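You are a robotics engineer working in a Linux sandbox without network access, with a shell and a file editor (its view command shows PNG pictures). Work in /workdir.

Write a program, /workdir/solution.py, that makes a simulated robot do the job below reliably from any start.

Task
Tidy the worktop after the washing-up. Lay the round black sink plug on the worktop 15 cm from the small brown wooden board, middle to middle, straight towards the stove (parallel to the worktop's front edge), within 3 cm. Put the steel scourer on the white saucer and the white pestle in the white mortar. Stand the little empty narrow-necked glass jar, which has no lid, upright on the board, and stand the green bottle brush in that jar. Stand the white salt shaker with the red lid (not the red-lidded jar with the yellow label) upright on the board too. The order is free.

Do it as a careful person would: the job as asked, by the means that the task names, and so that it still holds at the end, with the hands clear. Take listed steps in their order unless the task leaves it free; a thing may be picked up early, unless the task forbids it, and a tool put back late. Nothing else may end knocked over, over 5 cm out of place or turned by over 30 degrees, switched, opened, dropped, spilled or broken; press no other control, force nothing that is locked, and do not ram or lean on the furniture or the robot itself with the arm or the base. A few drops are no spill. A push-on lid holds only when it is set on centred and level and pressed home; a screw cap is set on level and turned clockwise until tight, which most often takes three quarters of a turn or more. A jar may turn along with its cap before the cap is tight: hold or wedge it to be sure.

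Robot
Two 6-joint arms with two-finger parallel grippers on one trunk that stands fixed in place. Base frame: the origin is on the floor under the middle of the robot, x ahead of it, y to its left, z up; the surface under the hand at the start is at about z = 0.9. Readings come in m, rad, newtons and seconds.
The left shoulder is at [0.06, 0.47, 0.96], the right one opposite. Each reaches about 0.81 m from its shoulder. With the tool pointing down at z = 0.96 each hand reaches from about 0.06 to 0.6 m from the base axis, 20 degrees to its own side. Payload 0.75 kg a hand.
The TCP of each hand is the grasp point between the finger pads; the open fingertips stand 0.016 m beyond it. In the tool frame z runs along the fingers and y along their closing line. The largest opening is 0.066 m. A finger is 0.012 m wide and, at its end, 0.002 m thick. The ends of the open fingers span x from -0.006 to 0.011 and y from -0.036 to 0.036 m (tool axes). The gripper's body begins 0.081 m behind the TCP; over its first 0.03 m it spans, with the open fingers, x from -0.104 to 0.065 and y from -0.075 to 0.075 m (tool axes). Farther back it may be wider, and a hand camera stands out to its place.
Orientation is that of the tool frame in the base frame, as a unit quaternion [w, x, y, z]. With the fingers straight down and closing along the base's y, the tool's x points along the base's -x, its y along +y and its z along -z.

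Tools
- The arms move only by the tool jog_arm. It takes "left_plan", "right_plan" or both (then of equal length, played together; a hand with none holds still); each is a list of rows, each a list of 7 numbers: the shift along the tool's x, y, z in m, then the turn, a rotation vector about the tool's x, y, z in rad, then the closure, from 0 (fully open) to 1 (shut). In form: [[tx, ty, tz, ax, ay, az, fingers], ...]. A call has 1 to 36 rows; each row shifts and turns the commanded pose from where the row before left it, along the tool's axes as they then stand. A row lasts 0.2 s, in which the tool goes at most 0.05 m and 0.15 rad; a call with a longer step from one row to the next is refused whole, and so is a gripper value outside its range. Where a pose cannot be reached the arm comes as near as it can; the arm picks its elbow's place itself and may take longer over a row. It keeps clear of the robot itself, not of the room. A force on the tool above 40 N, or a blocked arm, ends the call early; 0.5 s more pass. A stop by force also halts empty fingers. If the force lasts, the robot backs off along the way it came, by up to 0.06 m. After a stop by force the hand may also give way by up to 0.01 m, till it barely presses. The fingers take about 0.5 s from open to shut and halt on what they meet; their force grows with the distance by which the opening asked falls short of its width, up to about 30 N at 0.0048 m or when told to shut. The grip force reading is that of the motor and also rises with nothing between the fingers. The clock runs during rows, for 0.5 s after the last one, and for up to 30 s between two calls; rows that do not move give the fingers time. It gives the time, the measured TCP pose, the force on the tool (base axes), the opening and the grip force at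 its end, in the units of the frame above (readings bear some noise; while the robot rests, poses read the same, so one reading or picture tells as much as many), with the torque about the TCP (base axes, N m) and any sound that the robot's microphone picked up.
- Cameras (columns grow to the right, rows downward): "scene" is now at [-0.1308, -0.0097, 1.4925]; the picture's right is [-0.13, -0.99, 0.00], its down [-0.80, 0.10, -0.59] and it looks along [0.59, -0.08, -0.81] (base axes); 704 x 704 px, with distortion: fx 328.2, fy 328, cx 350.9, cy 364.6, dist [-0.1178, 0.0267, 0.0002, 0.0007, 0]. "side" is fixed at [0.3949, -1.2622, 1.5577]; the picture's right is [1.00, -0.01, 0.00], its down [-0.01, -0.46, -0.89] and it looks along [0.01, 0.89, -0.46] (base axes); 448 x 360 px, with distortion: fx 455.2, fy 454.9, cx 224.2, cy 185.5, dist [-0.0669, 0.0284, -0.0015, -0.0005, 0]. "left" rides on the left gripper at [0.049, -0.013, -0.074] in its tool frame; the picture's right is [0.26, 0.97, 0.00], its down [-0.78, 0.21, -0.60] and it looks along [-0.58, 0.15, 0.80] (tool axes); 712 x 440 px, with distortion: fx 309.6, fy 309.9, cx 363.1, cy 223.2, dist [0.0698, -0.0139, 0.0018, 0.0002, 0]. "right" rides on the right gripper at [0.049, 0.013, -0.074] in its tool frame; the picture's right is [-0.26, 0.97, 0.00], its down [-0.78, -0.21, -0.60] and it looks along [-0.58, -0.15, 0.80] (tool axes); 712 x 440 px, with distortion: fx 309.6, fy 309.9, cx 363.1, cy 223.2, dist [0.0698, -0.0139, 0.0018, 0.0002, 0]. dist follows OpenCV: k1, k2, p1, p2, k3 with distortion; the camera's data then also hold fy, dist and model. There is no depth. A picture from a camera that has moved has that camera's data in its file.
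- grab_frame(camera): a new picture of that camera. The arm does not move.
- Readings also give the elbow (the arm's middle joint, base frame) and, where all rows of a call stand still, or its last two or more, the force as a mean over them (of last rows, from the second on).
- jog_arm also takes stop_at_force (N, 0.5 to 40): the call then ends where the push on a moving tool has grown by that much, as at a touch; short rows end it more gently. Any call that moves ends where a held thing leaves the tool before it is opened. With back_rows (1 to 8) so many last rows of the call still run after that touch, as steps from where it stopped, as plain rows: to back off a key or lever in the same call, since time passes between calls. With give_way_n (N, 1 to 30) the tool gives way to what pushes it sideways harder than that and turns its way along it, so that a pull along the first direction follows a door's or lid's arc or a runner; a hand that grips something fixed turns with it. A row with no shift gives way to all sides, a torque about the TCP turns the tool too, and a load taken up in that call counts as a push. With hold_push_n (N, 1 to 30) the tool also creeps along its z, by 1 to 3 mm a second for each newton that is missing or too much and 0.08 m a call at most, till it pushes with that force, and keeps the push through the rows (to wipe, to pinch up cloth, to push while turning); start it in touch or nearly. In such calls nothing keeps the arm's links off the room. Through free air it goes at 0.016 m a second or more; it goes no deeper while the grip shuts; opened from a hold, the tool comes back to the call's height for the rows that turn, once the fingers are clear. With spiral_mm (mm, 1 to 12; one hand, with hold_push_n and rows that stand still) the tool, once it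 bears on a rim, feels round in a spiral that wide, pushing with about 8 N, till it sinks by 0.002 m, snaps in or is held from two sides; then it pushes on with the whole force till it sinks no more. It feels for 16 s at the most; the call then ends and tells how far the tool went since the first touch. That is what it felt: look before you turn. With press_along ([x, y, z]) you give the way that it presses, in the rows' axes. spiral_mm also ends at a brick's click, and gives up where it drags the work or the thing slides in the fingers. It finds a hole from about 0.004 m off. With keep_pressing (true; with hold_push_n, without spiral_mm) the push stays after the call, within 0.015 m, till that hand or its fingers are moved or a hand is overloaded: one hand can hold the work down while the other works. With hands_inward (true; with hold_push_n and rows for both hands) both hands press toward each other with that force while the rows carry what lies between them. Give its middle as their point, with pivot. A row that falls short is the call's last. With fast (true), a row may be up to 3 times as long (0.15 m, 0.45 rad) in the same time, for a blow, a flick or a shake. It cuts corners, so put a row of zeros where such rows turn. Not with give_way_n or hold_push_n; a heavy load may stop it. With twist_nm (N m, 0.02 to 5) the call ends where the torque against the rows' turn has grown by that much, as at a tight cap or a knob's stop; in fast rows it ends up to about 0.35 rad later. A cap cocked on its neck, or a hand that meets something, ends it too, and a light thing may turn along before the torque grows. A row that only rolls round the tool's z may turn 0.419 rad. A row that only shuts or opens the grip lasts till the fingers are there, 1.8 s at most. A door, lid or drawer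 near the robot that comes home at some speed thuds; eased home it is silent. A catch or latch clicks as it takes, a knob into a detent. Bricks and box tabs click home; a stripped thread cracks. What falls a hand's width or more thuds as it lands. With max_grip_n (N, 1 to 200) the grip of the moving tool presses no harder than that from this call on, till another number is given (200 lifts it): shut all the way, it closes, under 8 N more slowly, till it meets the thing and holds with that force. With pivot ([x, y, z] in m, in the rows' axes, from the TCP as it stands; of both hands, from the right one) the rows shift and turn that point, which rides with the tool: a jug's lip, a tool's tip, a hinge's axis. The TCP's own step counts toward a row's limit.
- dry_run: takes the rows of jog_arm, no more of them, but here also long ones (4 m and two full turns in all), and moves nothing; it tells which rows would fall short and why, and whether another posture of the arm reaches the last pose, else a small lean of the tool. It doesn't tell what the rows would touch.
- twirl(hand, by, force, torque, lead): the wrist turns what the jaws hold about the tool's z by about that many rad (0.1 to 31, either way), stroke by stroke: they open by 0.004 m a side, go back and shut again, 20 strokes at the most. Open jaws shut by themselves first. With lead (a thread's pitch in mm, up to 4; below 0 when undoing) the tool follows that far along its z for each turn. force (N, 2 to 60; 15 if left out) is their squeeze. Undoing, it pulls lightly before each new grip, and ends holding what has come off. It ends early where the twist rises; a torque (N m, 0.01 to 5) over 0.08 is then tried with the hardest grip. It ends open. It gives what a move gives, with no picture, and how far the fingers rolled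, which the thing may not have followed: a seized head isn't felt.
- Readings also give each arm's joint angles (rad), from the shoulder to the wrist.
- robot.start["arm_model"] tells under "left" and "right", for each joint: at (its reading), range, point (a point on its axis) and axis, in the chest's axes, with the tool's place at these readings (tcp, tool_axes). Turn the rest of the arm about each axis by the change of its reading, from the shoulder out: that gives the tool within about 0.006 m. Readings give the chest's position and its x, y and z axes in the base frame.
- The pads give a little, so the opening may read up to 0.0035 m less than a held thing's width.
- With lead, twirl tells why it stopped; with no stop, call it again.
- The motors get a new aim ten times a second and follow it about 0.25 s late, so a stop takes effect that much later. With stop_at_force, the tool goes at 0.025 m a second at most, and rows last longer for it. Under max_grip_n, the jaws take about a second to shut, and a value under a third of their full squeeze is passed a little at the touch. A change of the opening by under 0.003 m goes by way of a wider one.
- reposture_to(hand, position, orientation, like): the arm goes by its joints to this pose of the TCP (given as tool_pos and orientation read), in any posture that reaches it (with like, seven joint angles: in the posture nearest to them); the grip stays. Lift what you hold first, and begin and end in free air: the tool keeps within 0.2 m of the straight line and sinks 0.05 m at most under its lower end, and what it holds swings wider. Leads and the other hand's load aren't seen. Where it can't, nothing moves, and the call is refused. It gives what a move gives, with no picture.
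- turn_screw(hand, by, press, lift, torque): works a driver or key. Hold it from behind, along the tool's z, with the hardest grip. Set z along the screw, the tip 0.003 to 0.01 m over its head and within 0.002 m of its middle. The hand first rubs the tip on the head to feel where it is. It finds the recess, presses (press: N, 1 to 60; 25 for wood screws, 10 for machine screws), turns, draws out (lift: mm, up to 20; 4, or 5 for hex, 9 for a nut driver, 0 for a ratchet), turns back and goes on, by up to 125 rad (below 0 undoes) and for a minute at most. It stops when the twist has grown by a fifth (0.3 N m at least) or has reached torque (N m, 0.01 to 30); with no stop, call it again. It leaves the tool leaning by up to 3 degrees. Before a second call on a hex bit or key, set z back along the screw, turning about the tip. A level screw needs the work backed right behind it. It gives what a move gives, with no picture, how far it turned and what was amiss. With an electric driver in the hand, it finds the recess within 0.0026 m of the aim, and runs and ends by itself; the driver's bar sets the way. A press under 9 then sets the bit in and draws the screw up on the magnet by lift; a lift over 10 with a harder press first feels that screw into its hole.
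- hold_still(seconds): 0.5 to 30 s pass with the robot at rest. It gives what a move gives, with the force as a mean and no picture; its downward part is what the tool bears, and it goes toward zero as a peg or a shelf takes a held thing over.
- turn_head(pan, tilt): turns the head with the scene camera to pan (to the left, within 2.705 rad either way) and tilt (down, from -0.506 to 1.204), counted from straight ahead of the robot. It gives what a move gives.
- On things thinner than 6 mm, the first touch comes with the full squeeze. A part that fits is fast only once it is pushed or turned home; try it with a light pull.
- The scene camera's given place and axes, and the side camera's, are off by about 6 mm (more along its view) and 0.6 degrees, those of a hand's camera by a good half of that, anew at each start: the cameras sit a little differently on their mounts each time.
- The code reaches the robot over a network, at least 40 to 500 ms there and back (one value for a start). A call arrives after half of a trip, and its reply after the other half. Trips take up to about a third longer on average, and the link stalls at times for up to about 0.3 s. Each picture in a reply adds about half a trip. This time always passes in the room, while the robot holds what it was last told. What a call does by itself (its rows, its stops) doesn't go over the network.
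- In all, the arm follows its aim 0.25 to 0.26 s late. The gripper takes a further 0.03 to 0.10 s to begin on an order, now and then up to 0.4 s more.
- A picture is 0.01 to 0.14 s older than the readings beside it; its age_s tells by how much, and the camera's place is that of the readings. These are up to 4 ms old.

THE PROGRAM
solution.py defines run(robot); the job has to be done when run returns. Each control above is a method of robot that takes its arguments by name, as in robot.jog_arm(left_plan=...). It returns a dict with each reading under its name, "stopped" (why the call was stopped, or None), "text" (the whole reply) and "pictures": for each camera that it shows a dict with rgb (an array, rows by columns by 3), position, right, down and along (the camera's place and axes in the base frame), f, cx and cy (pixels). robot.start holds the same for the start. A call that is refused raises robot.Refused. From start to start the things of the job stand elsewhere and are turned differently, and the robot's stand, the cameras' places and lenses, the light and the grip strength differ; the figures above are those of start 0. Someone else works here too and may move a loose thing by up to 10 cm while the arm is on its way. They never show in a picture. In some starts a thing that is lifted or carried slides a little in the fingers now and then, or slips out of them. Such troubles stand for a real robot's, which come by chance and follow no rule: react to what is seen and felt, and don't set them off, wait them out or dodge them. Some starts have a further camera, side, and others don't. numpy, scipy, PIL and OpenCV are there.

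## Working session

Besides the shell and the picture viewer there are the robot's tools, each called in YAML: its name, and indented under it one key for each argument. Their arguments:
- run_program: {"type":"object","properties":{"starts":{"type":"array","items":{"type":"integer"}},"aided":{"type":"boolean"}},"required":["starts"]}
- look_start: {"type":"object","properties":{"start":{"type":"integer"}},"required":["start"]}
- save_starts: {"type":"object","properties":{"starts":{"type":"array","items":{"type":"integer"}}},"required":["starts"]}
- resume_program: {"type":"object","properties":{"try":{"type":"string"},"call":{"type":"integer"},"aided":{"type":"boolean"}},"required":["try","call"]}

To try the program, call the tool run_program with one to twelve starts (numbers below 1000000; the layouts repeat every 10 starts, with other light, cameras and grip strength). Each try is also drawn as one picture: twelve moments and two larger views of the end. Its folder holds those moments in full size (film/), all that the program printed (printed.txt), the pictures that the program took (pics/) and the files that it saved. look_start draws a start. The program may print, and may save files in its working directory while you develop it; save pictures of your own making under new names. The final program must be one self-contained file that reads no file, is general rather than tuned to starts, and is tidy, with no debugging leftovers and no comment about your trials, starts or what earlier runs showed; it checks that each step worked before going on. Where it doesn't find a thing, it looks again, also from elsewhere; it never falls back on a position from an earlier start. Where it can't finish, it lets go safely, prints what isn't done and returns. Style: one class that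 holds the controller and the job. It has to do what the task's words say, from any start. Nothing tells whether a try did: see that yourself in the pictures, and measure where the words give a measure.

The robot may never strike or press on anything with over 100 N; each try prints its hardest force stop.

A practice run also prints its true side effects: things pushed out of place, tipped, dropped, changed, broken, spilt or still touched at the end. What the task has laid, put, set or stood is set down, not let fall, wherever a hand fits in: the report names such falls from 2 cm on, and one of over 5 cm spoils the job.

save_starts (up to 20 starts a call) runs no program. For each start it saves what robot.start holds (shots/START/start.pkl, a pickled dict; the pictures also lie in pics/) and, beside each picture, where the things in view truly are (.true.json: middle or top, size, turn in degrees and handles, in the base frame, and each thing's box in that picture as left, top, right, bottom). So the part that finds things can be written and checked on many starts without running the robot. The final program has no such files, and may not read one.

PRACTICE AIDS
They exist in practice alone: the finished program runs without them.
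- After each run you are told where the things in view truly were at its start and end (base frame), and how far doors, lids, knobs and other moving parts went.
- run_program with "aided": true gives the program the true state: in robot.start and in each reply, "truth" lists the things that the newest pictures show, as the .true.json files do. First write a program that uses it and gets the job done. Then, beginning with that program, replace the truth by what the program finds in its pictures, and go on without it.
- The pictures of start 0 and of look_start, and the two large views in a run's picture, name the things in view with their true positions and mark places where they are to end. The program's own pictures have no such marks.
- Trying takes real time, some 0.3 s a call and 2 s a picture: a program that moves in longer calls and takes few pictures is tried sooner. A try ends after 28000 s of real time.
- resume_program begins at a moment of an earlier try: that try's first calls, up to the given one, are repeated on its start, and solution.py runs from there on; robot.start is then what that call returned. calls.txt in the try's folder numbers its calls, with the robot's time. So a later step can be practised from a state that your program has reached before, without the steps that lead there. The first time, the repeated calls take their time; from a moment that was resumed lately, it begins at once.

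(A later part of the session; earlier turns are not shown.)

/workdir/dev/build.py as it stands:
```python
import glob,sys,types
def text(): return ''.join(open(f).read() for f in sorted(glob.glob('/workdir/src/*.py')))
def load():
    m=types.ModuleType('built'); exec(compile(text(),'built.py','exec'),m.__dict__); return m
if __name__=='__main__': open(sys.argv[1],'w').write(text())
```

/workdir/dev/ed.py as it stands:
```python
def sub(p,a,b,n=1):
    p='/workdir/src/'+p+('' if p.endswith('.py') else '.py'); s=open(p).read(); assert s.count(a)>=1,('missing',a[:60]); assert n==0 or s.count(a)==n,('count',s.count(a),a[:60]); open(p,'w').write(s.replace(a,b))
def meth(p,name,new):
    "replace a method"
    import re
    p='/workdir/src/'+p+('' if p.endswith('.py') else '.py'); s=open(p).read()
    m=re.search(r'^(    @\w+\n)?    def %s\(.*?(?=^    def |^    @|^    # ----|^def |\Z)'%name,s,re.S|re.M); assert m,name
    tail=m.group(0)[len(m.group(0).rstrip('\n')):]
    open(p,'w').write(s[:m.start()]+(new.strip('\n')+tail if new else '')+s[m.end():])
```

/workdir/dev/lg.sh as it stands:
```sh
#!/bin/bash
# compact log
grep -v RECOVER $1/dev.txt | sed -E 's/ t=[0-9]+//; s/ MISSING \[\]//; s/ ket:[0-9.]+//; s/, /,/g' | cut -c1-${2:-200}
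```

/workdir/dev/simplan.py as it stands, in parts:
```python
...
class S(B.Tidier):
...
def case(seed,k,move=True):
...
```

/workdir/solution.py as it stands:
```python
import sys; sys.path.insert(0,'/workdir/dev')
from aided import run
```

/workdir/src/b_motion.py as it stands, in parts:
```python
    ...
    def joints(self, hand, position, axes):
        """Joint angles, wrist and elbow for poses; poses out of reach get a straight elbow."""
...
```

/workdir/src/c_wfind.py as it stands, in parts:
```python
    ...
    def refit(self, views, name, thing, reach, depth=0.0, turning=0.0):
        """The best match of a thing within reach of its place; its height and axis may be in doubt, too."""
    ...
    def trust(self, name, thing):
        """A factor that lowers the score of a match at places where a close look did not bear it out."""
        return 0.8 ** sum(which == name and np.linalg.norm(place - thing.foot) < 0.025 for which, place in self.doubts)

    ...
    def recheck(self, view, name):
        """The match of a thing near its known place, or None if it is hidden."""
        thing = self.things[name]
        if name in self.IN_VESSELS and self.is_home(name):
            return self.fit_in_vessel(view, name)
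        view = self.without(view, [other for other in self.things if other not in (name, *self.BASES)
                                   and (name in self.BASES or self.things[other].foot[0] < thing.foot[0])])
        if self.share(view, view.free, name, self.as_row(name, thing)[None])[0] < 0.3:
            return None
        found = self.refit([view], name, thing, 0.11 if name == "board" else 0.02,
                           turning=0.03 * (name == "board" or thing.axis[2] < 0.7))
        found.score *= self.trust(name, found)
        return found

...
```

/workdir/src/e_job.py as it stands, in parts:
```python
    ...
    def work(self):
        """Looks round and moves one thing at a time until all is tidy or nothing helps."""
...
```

```bash
cd /workdir/dev && sed -n '/def route/,/return best/p' ../src/b_motion.py | grep -n "30 \*" ; cat > t43.py <<'E'
from simplan import *
import traceback
old=S.play
def play(s,h,poses,speed,**o):
    e=[s.joints(h,*p)[0][2] for p in poses]
    if min(e)<.75: s.notes.append((s.seq[-2:],np.round([[*p[0],a] for p,a in zip([h.aim]+poses,[s.joints(h,*h.aim)[0][2]]+e)][::2],2).tolist()))
    old(s,h,poses,speed)
S.play=play
for k in (0,1,6):
    t,s,what=case(1,k,False); t.notes=[]
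    with contextlib.redirect_stdout(io.StringIO()): t.work()
    print(k,t.notes)
E
python3 t43.py
```

```text
36:            cost += 30 * (np.maximum(0.9 - angles[:, 1:, 2], 0) * lengths).sum(1)
0 [([], [[0.28, 0.08, 1.15, 0.52], [0.28, 0.09, 1.15, 0.66], [0.28, 0.13, 1.16, 0.93], [0.28, 0.18, 1.17, 1.16], [0.28, 0.26, 1.18, 1.37], [0.28, 0.32, 1.19, 1.48], [0.28, 0.39, 1.2, 1.53], [0.28, 0.45, 1.21, 1.54], [0.28, 0.47, 1.21, 1.53]])]
1 [([], [[0.28, -0.08, 1.15, 0.61], [0.28, -0.1, 1.16, 0.77], [0.28, -0.14, 1.16, 1.0], [0.28, -0.2, 1.17, 1.23], [0.28, -0.27, 1.18, 1.39], [0.28, -0.33, 1.19, 1.49], [0.28, -0.39, 1.2, 1.53], [0.28, -0.45, 1.21, 1.54], [0.28, -0.47, 1.21, 1.53]])]
6 [([], [[0.28, -0.07, 1.15, 0.43], [0.28, -0.09, 1.15, 0.61], [0.28, -0.11, 1.16, 0.82], [0.28, -0.16, 1.17, 1.07], [0.28, -0.23, 1.18, 1.29], [0.28, -0.3, 1.18, 1.44], [0.28, -0.36, 1.19, 1.51], [0.28, -0.42, 1.2, 1.54], [0.28, -0.46, 1.21, 1.54]])]
```

```bash
cd /workdir && dev/lg.sh runs/015_start2006 200 | grep -v "steps" | sed -n '6,48p' | sed -E 's/(boa|spi|sau|mor|bru|plu|jar|pes|sha)\*?:[0-9.]+(\[[-0-9,]*\])? ?//g'
```

```text
20 FAULT belief of scourer [52.3,26.7,0.0]
20 PICK scourer left tilt 0.60 cost 0.8 [458.8,89.1,900.0]
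23 SETBACK the scourer is not where it was
23 #10  examine scourer inf err [59,17,0] in tool [10.0,-1.3,126.5]
27 #11 stock 1 sco:0.71[59,17] 
27 PICK scourer left tilt 0.50 cost 0.9 [458.8,89.1,900.0]
30 SETBACK the scourer is not where it was
30 #12  examine scourer inf err [59,17,0] in tool [7.4,-1.8,127.0]
34 #13 stock 1 sco:0.71[59,17] 
34 PICK scourer left tilt 0.60 cost 1.0 [458.8,89.1,900.0]
37 SETBACK the scourer is not where it was
37 #14  examine scourer inf err [59,17,0] in tool [11.8,-3.4,125.9]
41 #15 stock 1 sco:0.72[59,17] 
41 PICK scourer left tilt 0.60 cost 1.1 [458.8,89.1,900.0]
44 #16  examine scourer 0.50 err [9,-16,0] in tool [10.3,-62.1,124.9]
48 #17  examine scourer 0.72 err [7,-14,0] in tool [-0.5,2.1,51.1]
52 #18  examine scourer 0.49 err [8,-17,0] in tool [-2.3,-1.3,17.8]
64 SETBACK the fingers missed the scourer
68 #19 stock 1 sco:0.57[8,-13] 
68 PICK scourer left tilt 0.30 cost 0.3 [388.5,90.1,900.0]
71 #20  examine scourer 0.89 err [4,-7,1] in tool [8.6,-2.5,125.5]
75 #21  examine scourer 0.86 err [3,-10,1] in tool [-2.4,-1.5,52.0]
78 #22  examine scourer 0.76 err [7,-13,1] in tool [-3.8,1.7,18.0]
95 #23   picked width 0.0522 truth [0.38,0.105,0.93] 12 err [9,-17,1]
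95 PUT scourer True cost 0.7 [389.9,332.9,908.0]
112 #25   touch width 0.0521 truth [0.377,0.331,0.919] 14 err [17,-1,1]
116 #26   placed width 0.066 truth [0.377,0.335,0.92] 10 err 
118 #27 stock 1 sco*:0.55[5,-3]
118 FAULT belief of board [-33.4,5.7,0.0]
118 PICK plug right tilt 0.70 cost 0.6 [374.3,152.6,900.0]
121 #28  examine plug 0.64 err [4,-6,-2] in tool [18.1,-0.8,142.7]
123 #29  examine plug 0.60 err [2,-5,-1] in tool [1.6,1.0,56.7]
126 #30  examine plug 0.39 err [0,-6,1] in tool [0.4,1.4,12.2]
134 #31   picked width 0.0104 truth [0.371,0.16,0.941] 3 err [-1,-6,1]
134 PUT plug True cost 0.3 [378.1,-231.2,900.0]
135 STOP jog_arm stopped in row 3 (right hand): the force on the tool passed its limit at 40 N (the readings are from after the stop); the commanded pose is now the measured one
135 SETBACK the right arm did not arrive (stopped in row 3 (right hand): the force on the tool passed its limit at 40 N (the readings are from after the stop); the commanded pose is now the measured o
136 #32 stock 1 sco*:0.55[5,-3] MISSING ['plug']
136 PUT plug True cost 0.2 [412.3,-236.1,900.0]
153 #34   touch width 0.0104 truth [0.417,-0.226,0.912] 1 err [-1,-8,2]
157 #35   placed width 0.0512 truth [0.415,-0.229,0.912] 0 err 
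159 #36 stock 1 sco*:0.57[5,-3] 
159 PICK pestle left tilt 0.80 cost 0.0 [520.5,67.6,900.0]
```

```bash
cd /workdir && python3 - <<'E'
import sys; sys.path.insert(0,'dev')
from ed import *
sub('c_wfind','''        found = self.refit([view], name, thing, 0.11 if name == "board" else 0.02,
                           turning=0.03 * (name == "board" or thing.axis[2] < 0.7))
        found.score *= self.trust(name, found)
''','''        reach = 0.11 if name == "board" else 0.02
        found = self.refit([view], name, thing, reach, turning=0.03 * (name == "board" or thing.axis[2] < 0.7))
        found.score *= self.trust(name, found) * (np.linalg.norm(found.foot - thing.foot) < reach + 0.012)
''')
E
awk 'length>120' src/*.py; cp solution.py dev/stub.py; python3 dev/build.py solution.py; python3 -c "import ast;ast.parse(open('solution.py').read())"; cd dev; python3 t21.py 015_start2006:11 015_start{200,202,207}:last | cut -c1-250
```

```text
start2006 11 boa:0.96[4,-8] ket:0.48 plu:0.84[3,-6] spi:0.68 sau:0.67[4,-8] mor:0.54[10,-7] bru:0.92[4,-9] sha:0.53[7,-5] jar:0.37[5,-8] pes:0.36[11,2]['scourer'] [0. 0. 1.] 1.5
start200 76 boa:0.85[9,-1] ket:0.54 sau:0.69[6,-5] mor:0.61[3,-8] sco*:0.68[9,-6] plu*:0.76[6,1] pes*:0.36[6,6] sha*:0.46[9,0] spi:0.69 jar*:0.53[9,-1] bru*:0.45[14,-4][] [0. 0. 1.] 0.8
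start202 69 boa:1.03[-8,-6] ket:0.52 spi:0.64 sau:0.74[-4,-13] mor:0.51[-5,-11] sco*:0.48[-1,-11] plu*:0.91[-5,-4] pes*:0.48[-8,-3] jar*:0.59[-2,-6] sha*:0.67[-4,-7] bru*:0.40[2,-3][] [0. 0. 1.] 0.8
start207 69 boa:0.86[8,1] ket:0.44 spi:0.53 sau:0.72[2,2] mor:0.51[8,4] sco*:0.57[-2,-1] plu*:0.87[10,1] pes*:0.42[0,-49] sha*:0.80[9,2] jar*:0.51[10,0] bru*:0.59[12,6][] [-0.3 -0.8  0.6] 0.7
```

run_program:
  starts: [304,306,300,302]

```text
start 304: the program ran to its end; ended at 448 s after 287 calls; force stops 0; side effects: none; picture: runs/016_start304/film.png
truly, at the start (base frame, m): sink plug middle [0.38, -0.033, 0.912], turned 0.0 degrees; worktop beside the sink top [0.44, -0.12, 0.9], turned -90.0 degrees; steel scourer middle [0.478, 0.049, 0.915], turned -89.0 degrees; saucer middle [0.378, 0.175, 0.91], turned -86.0 degrees; pestle middle [0.467, -0.076, 0.962], turned -168.0 degrees; mortar middle [0.665, 0.226, 0.933], turned -38.0 degrees; bottle brush jar middle [0.598, -0.124, 0.946], turned -78.0 degrees; small wooden board middle [0.413, -0.184, 0.906], turned -90.0 degrees; bottle brush middle [0.389, -0.49, 0.907], turned 0.0 degrees; soap bottle top [0.598, -0.124, 0.905], turned -78.0 degrees; salt shaker middle [0.681, -0.103, 0.956], turned -120.0 degrees; salt shaker lid middle [0.681, -0.103, 1.004], turned -120.0 degrees
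truly, at the end (base frame, m): sink plug middle [0.414, -0.331, 0.912], turned -21.0 degrees; worktop beside the sink top [0.44, -0.12, 0.9], turned -90.0 degrees; steel scourer middle [0.358, 0.184, 0.92], turned -90.0 degrees; saucer middle [0.372, 0.175, 0.91], turned -87.0 degrees; pestle middle [0.662, 0.211, 0.974], turned -124.0 degrees; mortar middle [0.665, 0.226, 0.933], turned -38.0 degrees; bottle brush jar middle [0.371, -0.164, 0.958], turned -66.0 degrees; small wooden board middle [0.413, -0.184, 0.906], turned -90.0 degrees; bottle brush middle [0.37, -0.17, 1.012], turned 126.0 degrees; soap bottle top [0.371, -0.164, 0.917], turned -66.0 degrees; salt shaker middle [0.459, -0.2, 0.968], turned -70.0 degrees; kettle lid middle [0.525, -0.589, 1.143], turned to -0.0 degrees (shut 0.0, open 82.0); electric kettle middle [0.507, -0.612, 1.036], turned -128.0 degrees; kettle switch middle [0.458, -0.674, 0.938], turned to -0.0 degrees (shut 0.0, open 14.0); salt shaker lid middle [0.459, -0.2, 1.016], turned -70.0 degrees; kettle base middle [0.528, -0.585, 0.911], turned -128.0 degrees
truly, parts that move: kettle lid turns from 0 (shut) to 82 (open) degrees: -0 at the start, -0 to -0 on the way, -0 at the end; kettle switch turns from 0 (shut) to 14 (open) degrees: -0 at the start, -0 to -0 on the way, -0 at the end
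Setback: the pestle is not where it was.
The worktop is tidy.

start 306: the program ran to its end; ended at 447 s after 280 calls; force stops 0; side effects: none; picture: runs/016_start306/film.png
truly, at the start (base frame, m): sink plug middle [0.371, 0.159, 0.912], turned 116.0 degrees; worktop beside the sink top [0.39, 0.03, 0.9], turned -90.0 degrees; steel scourer middle [0.4, 0.072, 0.915], turned 157.0 degrees; saucer middle [0.386, 0.341, 0.91], turned 174.0 degrees; pestle middle [0.505, 0.073, 0.962], turned -68.0 degrees; mortar middle [0.602, 0.281, 0.933], turned -33.0 degrees; bottle brush jar middle [0.568, -0.116, 0.946], turned 41.0 degrees; small wooden board middle [0.408, -0.079, 0.906], turned -90.0 degrees; bottle brush middle [0.339, -0.34, 0.907], turned 0.0 degrees; soap bottle top [0.568, -0.116, 0.905], turned 41.0 degrees; salt shaker middle [0.645, 0.093, 0.956], turned 9.0 degrees; salt shaker lid middle [0.645, 0.093, 1.004], turned 9.0 degrees; kettle lid middle [0.475, -0.439, 1.143], turned to -0.0 degrees (shut 0.0, open 82.0); electric kettle middle [0.457, -0.462, 1.036], turned -128.0 degrees
truly, at the end (base frame, m): sink plug middle [0.41, -0.221, 0.912], turned 87.0 degrees; worktop beside the sink top [0.39, 0.03, 0.9], turned -90.0 degrees; steel scourer middle [0.378, 0.34, 0.92], turned -174.0 degrees; saucer middle [0.386, 0.347, 0.91], turned 176.0 degrees; pestle middle [0.608, 0.27, 0.974], turned -46.0 degrees; mortar middle [0.602, 0.281, 0.933], turned -33.0 degrees; bottle brush jar middle [0.367, -0.068, 0.958], turned 48.0 degrees; small wooden board middle [0.408, -0.079, 0.906], turned -90.0 degrees; bottle brush middle [0.361, -0.066, 1.012], turned 130.0 degrees; soap bottle top [0.367, -0.068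, 0.917], turned 48.0 degrees; salt shaker middle [0.45, -0.063, 0.968], turned -12.0 degrees; kettle lid middle [0.475, -0.439, 1.143], turned to -0.0 degrees (shut 0.0, open 82.0); electric kettle middle [0.457, -0.462, 1.036], turned -128.0 degrees; kettle switch middle [0.408, -0.524, 0.938], turned to -0.0 degrees (shut 0.0, open 14.0); big saucepan lid middle [0.398, -0.624, 0.926], turned 91.0 degrees; kettle base middle [0.478, -0.435, 0.911], turned -128.0 degrees
truly, parts that move: kettle lid turns from 0 (shut) to 82 (open) degrees: -0 at the start, -0 to -0 on the way, -0 at the end; kettle switch turns from 0 (shut) to 14 (open) degrees: -0 at the start, -0 to -0 on the way, -0 at the end; browning dial turns from 0 (shut) to 270 (open) degrees: 0 at the start, 0 to 0 on the way, 0 at the end
The worktop is tidy.

start 300: the program ran to its end; ended at 511 s after 327 calls; force stops 0; side effects: none; picture: runs/016_start300/film.png
truly, at the start (base frame, m): sink plug middle [0.306, 0.024, 0.912], turned -10.0 degrees; worktop beside the sink top [0.39, -0.07, 0.9], turned -90.0 degrees; steel scourer middle [0.462, -0.029, 0.915], turned 158.0 degrees; saucer middle [0.361, 0.176, 0.91], turned -157.0 degrees; pestle middle [0.594, -0.138, 0.962], turned -110.0 degrees; mortar middle [0.567, 0.239, 0.933], turned 128.0 degrees; bottle brush jar middle [0.645, -0.201, 0.946], turned -115.0 degrees; small wooden board middle [0.398, -0.204, 0.906], turned -90.0 degrees; bottle brush middle [0.339, -0.44, 0.907], turned 0.0 degrees; soap bottle top [0.645, -0.201, 0.905], turned -115.0 degrees; salt shaker middle [0.595, -0.079, 0.956], turned -88.0 degrees; salt shaker lid middle [0.595, -0.079, 1.004], turned -88.0 degrees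; kettle lid middle [0.475, -0.539, 1.143], turned to -0.0 degrees (shut 0.0, open 82.0); electric kettle middle [0.457, -0.562, 1.036], turned -128.0 degrees; garlic jar lid middle [0.713, -0.087, 1.014], turned -92.0 degrees
truly, at the end (base frame, m): sink plug middle [0.401, -0.35, 0.912], turned -53.0 degrees; worktop beside the sink top [0.39, -0.07, 0.9], turned -90.0 degrees; steel scourer middle [0.354, 0.185, 0.92], turned 166.0 degrees; saucer middle [0.361, 0.182, 0.91], turned -156.0 degrees; pestle middle [0.551, 0.241, 0.954], turned -95.0 degrees; mortar middle [0.567, 0.239, 0.933], turned 128.0 degrees; bottle brush jar middle [0.358, -0.202, 0.958], turned -99.0 degrees; small wooden board middle [0.399, -0.203, 0.906], turned -90.0 degrees; bottle brush middle [0.352, -0.202, 1.011], turned 99.0 degrees; soap bottle top [0.358, -0.202, 0.917], turned -99.0 degrees; salt shaker middle [0.444, -0.188, 0.968], turned -88.0 degrees; kettle lid middle [0.475, -0.539, 1.143], turned to -0.0 degrees (shut 0.0, open 82.0); electric kettle middle [0.457, -0.562, 1.036], turned -128.0 degrees; kettle switch middle [0.408, -0.624, 0.938], turned to -0.0 degrees (shut 0.0, open 14.0); salt shaker lid middle [0.444, -0.188, 1.016], turned -88.0 degrees; kettle base middle [0.478, -0.535, 0.911], turned -128.0 degrees
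truly, parts that move: kettle lid turns from 0 (shut) to 82 (open) degrees: -0 at the start, -0 to -0 on the way, -0 at the end; kettle switch turns from 0 (shut) to 14 (open) degrees: -0 at the start, -0 to -0 on the way, -0 at the end
Setback: the shaker is not where it was.
The worktop is tidy.

start 302: the program ran to its end; ended at 373 s after 272 calls; force stops 0; side effects: none; picture: runs/016_start302/film.png
truly, at the start (base frame, m): sink plug middle [0.269, 0.161, 0.912], turned 92.0 degrees; worktop beside the sink top [0.39, 0.03, 0.9], turned -90.0 degrees; steel scourer middle [0.442, 0.136, 0.915], turned 43.0 degrees; saucer middle [0.358, 0.355, 0.91], turned 169.0 degrees; pestle middle [0.521, 0.162, 0.962], turned 147.0 degrees; mortar middle [0.563, 0.303, 0.933], turned -83.0 degrees; bottle brush jar middle [0.515, 0.027, 0.946], turned 152.0 degrees; small wooden board middle [0.337, -0.038, 0.906], turned -90.0 degrees; bottle brush middle [0.339, -0.34, 0.907], turned 0.0 degrees; soap bottle top [0.515, 0.027, 0.905], turned 152.0 degrees; salt shaker middle [0.63, 0.014, 0.956], turned -105.0 degrees; kettle lid middle [0.475, -0.439, 1.143], turned to -0.0 degrees (shut 0.0, open 82.0); electric kettle middle [0.457, -0.462, 1.036], turned -128.0 degrees; kettle switch middle [0.408, -0.524, 0.938], turned to -0.0 degrees (shut 0.0, open 14.0); big saucepan lid middle [0.398, -0.624, 0.926], turned 91.0 degrees; kettle base middle [0.478, -0.435, 0.911], turned -128.0 degrees
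truly, at the end (base frame, m): sink plug middle [0.332, -0.184, 0.912], turned 69.0 degrees; worktop beside the sink top [0.39, 0.03, 0.9], turned -90.0 degrees; steel scourer middle [0.341, 0.356, 0.92], turned 65.0 degrees; saucer middle [0.358, 0.355, 0.91], turned 169.0 degrees; pestle middle [0.568, 0.294, 0.974], turned 162.0 degrees; mortar middle [0.563, 0.303, 0.933], turned -83.0 degrees; bottle brush jar middle [0.297, -0.052, 0.958], turned 131.0 degrees; small wooden board middle [0.337, -0.039, 0.906], turned -90.0 degrees; bottle brush middle [0.294, -0.057, 1.012], turned 137.0 degrees; soap bottle top [0.297, -0.052, 0.917], turned 131.0 degrees; salt shaker middle [0.381, -0.022, 0.968], turned -167.0 degrees; kettle lid middle [0.475, -0.439, 1.143], turned to -0.0 degrees (shut 0.0, open 82.0); electric kettle middle [0.457, -0.462, 1.036], turned -128.0 degrees; kettle switch middle [0.408, -0.524, 0.938], turned to -0.0 degrees (shut 0.0, open 14.0); big saucepan lid middle [0.398, -0.624, 0.926], turned 91.0 degrees; kettle base middle [0.478, -0.435, 0.911], turned -128.0 degrees
truly, parts that move: kettle lid turns from 0 (shut) to 82 (open) degrees: -0 at the start, -0 to -0 on the way, -0 at the end; kettle switch turns from 0 (shut) to 14 (open) degrees: -0 at the start, -0 to -0 on the way, -0 at the end; toaster cancel button slides from 0 (shut) to 4 (open) mm: -0 at the start, -0 to -0 on the way, -0 at the end
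The worktop is tidy.
```

View /workdir/runs/016_start300/film.png

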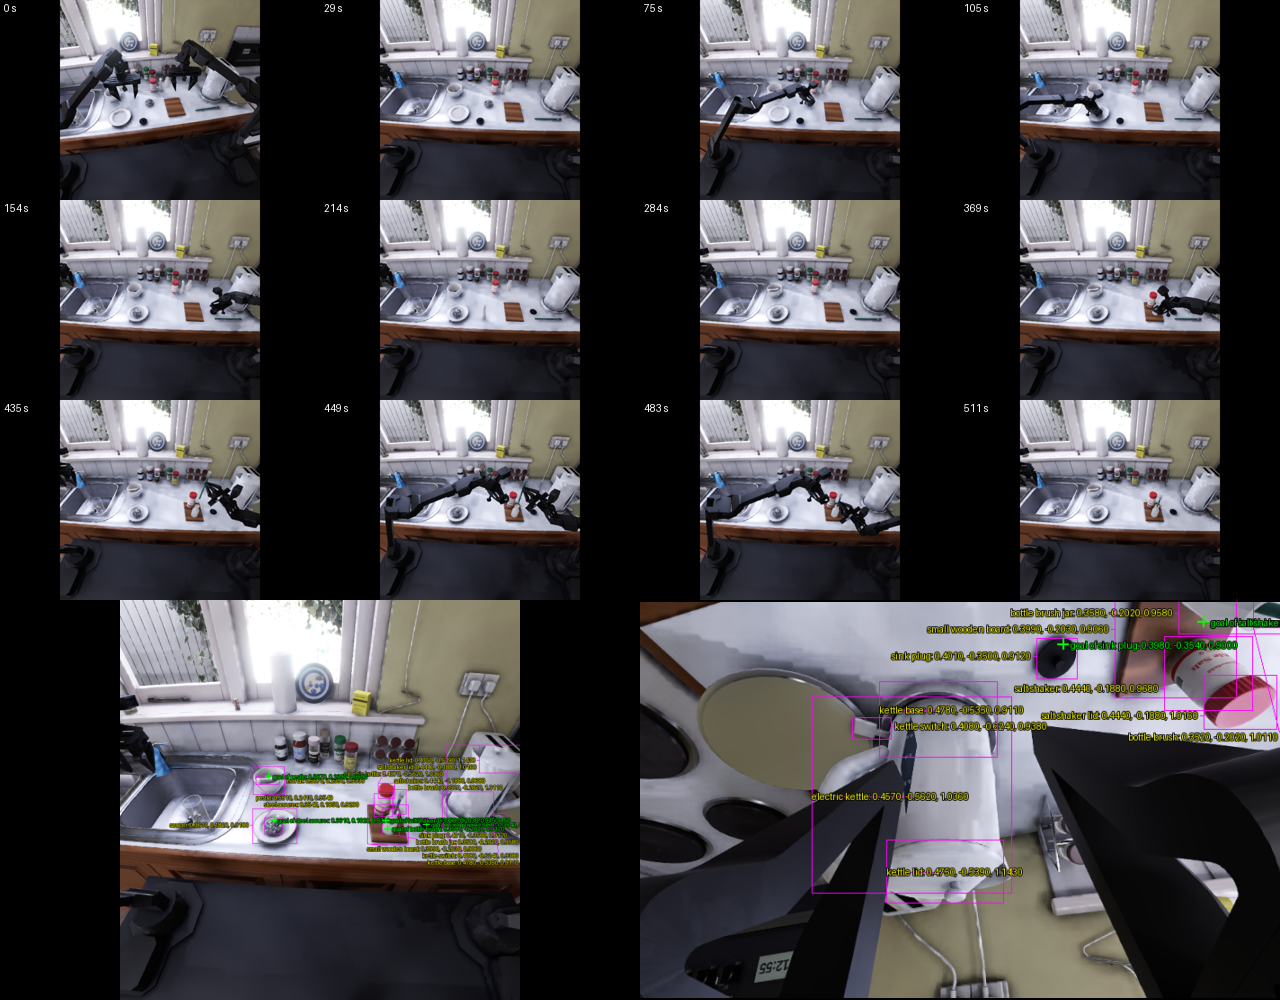

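```bash
cd /workdir && cp solution.py tmp/solution_v1.py && cp dev/stub.py solution.py && cat dev/sm.py | head -30
```

```text
import sys,re,glob
# one line per pick: examine scores, last in-tool, width, put
for d in sys.argv[1:]:
    print(d); line=''
    for l in open(d+'/dev.txt'):
        l=l.rstrip(); w=l.split()
        if len(w)<3: print('   ',l); continue
        if w[2]=='PICK':
            if line: print(line)
            line='  %s %s %s t%s c%s'%(w[0],w[3],w[4][0],w[6],w[8])
        elif ' examine ' in l:
            m=re.search(r'#(\d+) +examine \w+ (\S+) err (.*) in tool \[(.*)\]',l); e=m[3].replace(' ',''); line+=' |%s%s'%(m[2][1:],e)
            last=[round(float(x)) for x in m[4].split(',')]; line=re.sub(r' <.*?>','',line)+' <%s #%s>'%(str(last).replace(' ','')[1:-1],m[1])
        elif ' picked ' in l: m=re.search(r'width (\S+) truth .* (\S+) err',l); line+=' w%.0f/%s'%(1000*float(m[1]),m[2])
        elif w[2]=='PUT': line+=' PUT'+('' if w[4]=='True' else '(relay)')+' c'+w[6]
        elif w[2]=='steps': line+=' n%d,%d'%(l.split('F')[0].count(','),-min(eval(l.split('F')[1])))
        elif (' touch ' in l or ' placed ' in l) and 'None' not in l: m=re.search(r'truth \[.*?, .*?, (.*?)\] (\d+) err(.*)',l); line+=' z%.0f/%s'%(1000*float(m[1])-900,m[2])+m[3].replace(' ','')
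        elif ' sight ' in l: line+=' s'
        elif w[2] in('SETBACK','SOUND','FAULT') or 'Error' in l: line+='\n      '+l[:170]
    print(line)
```

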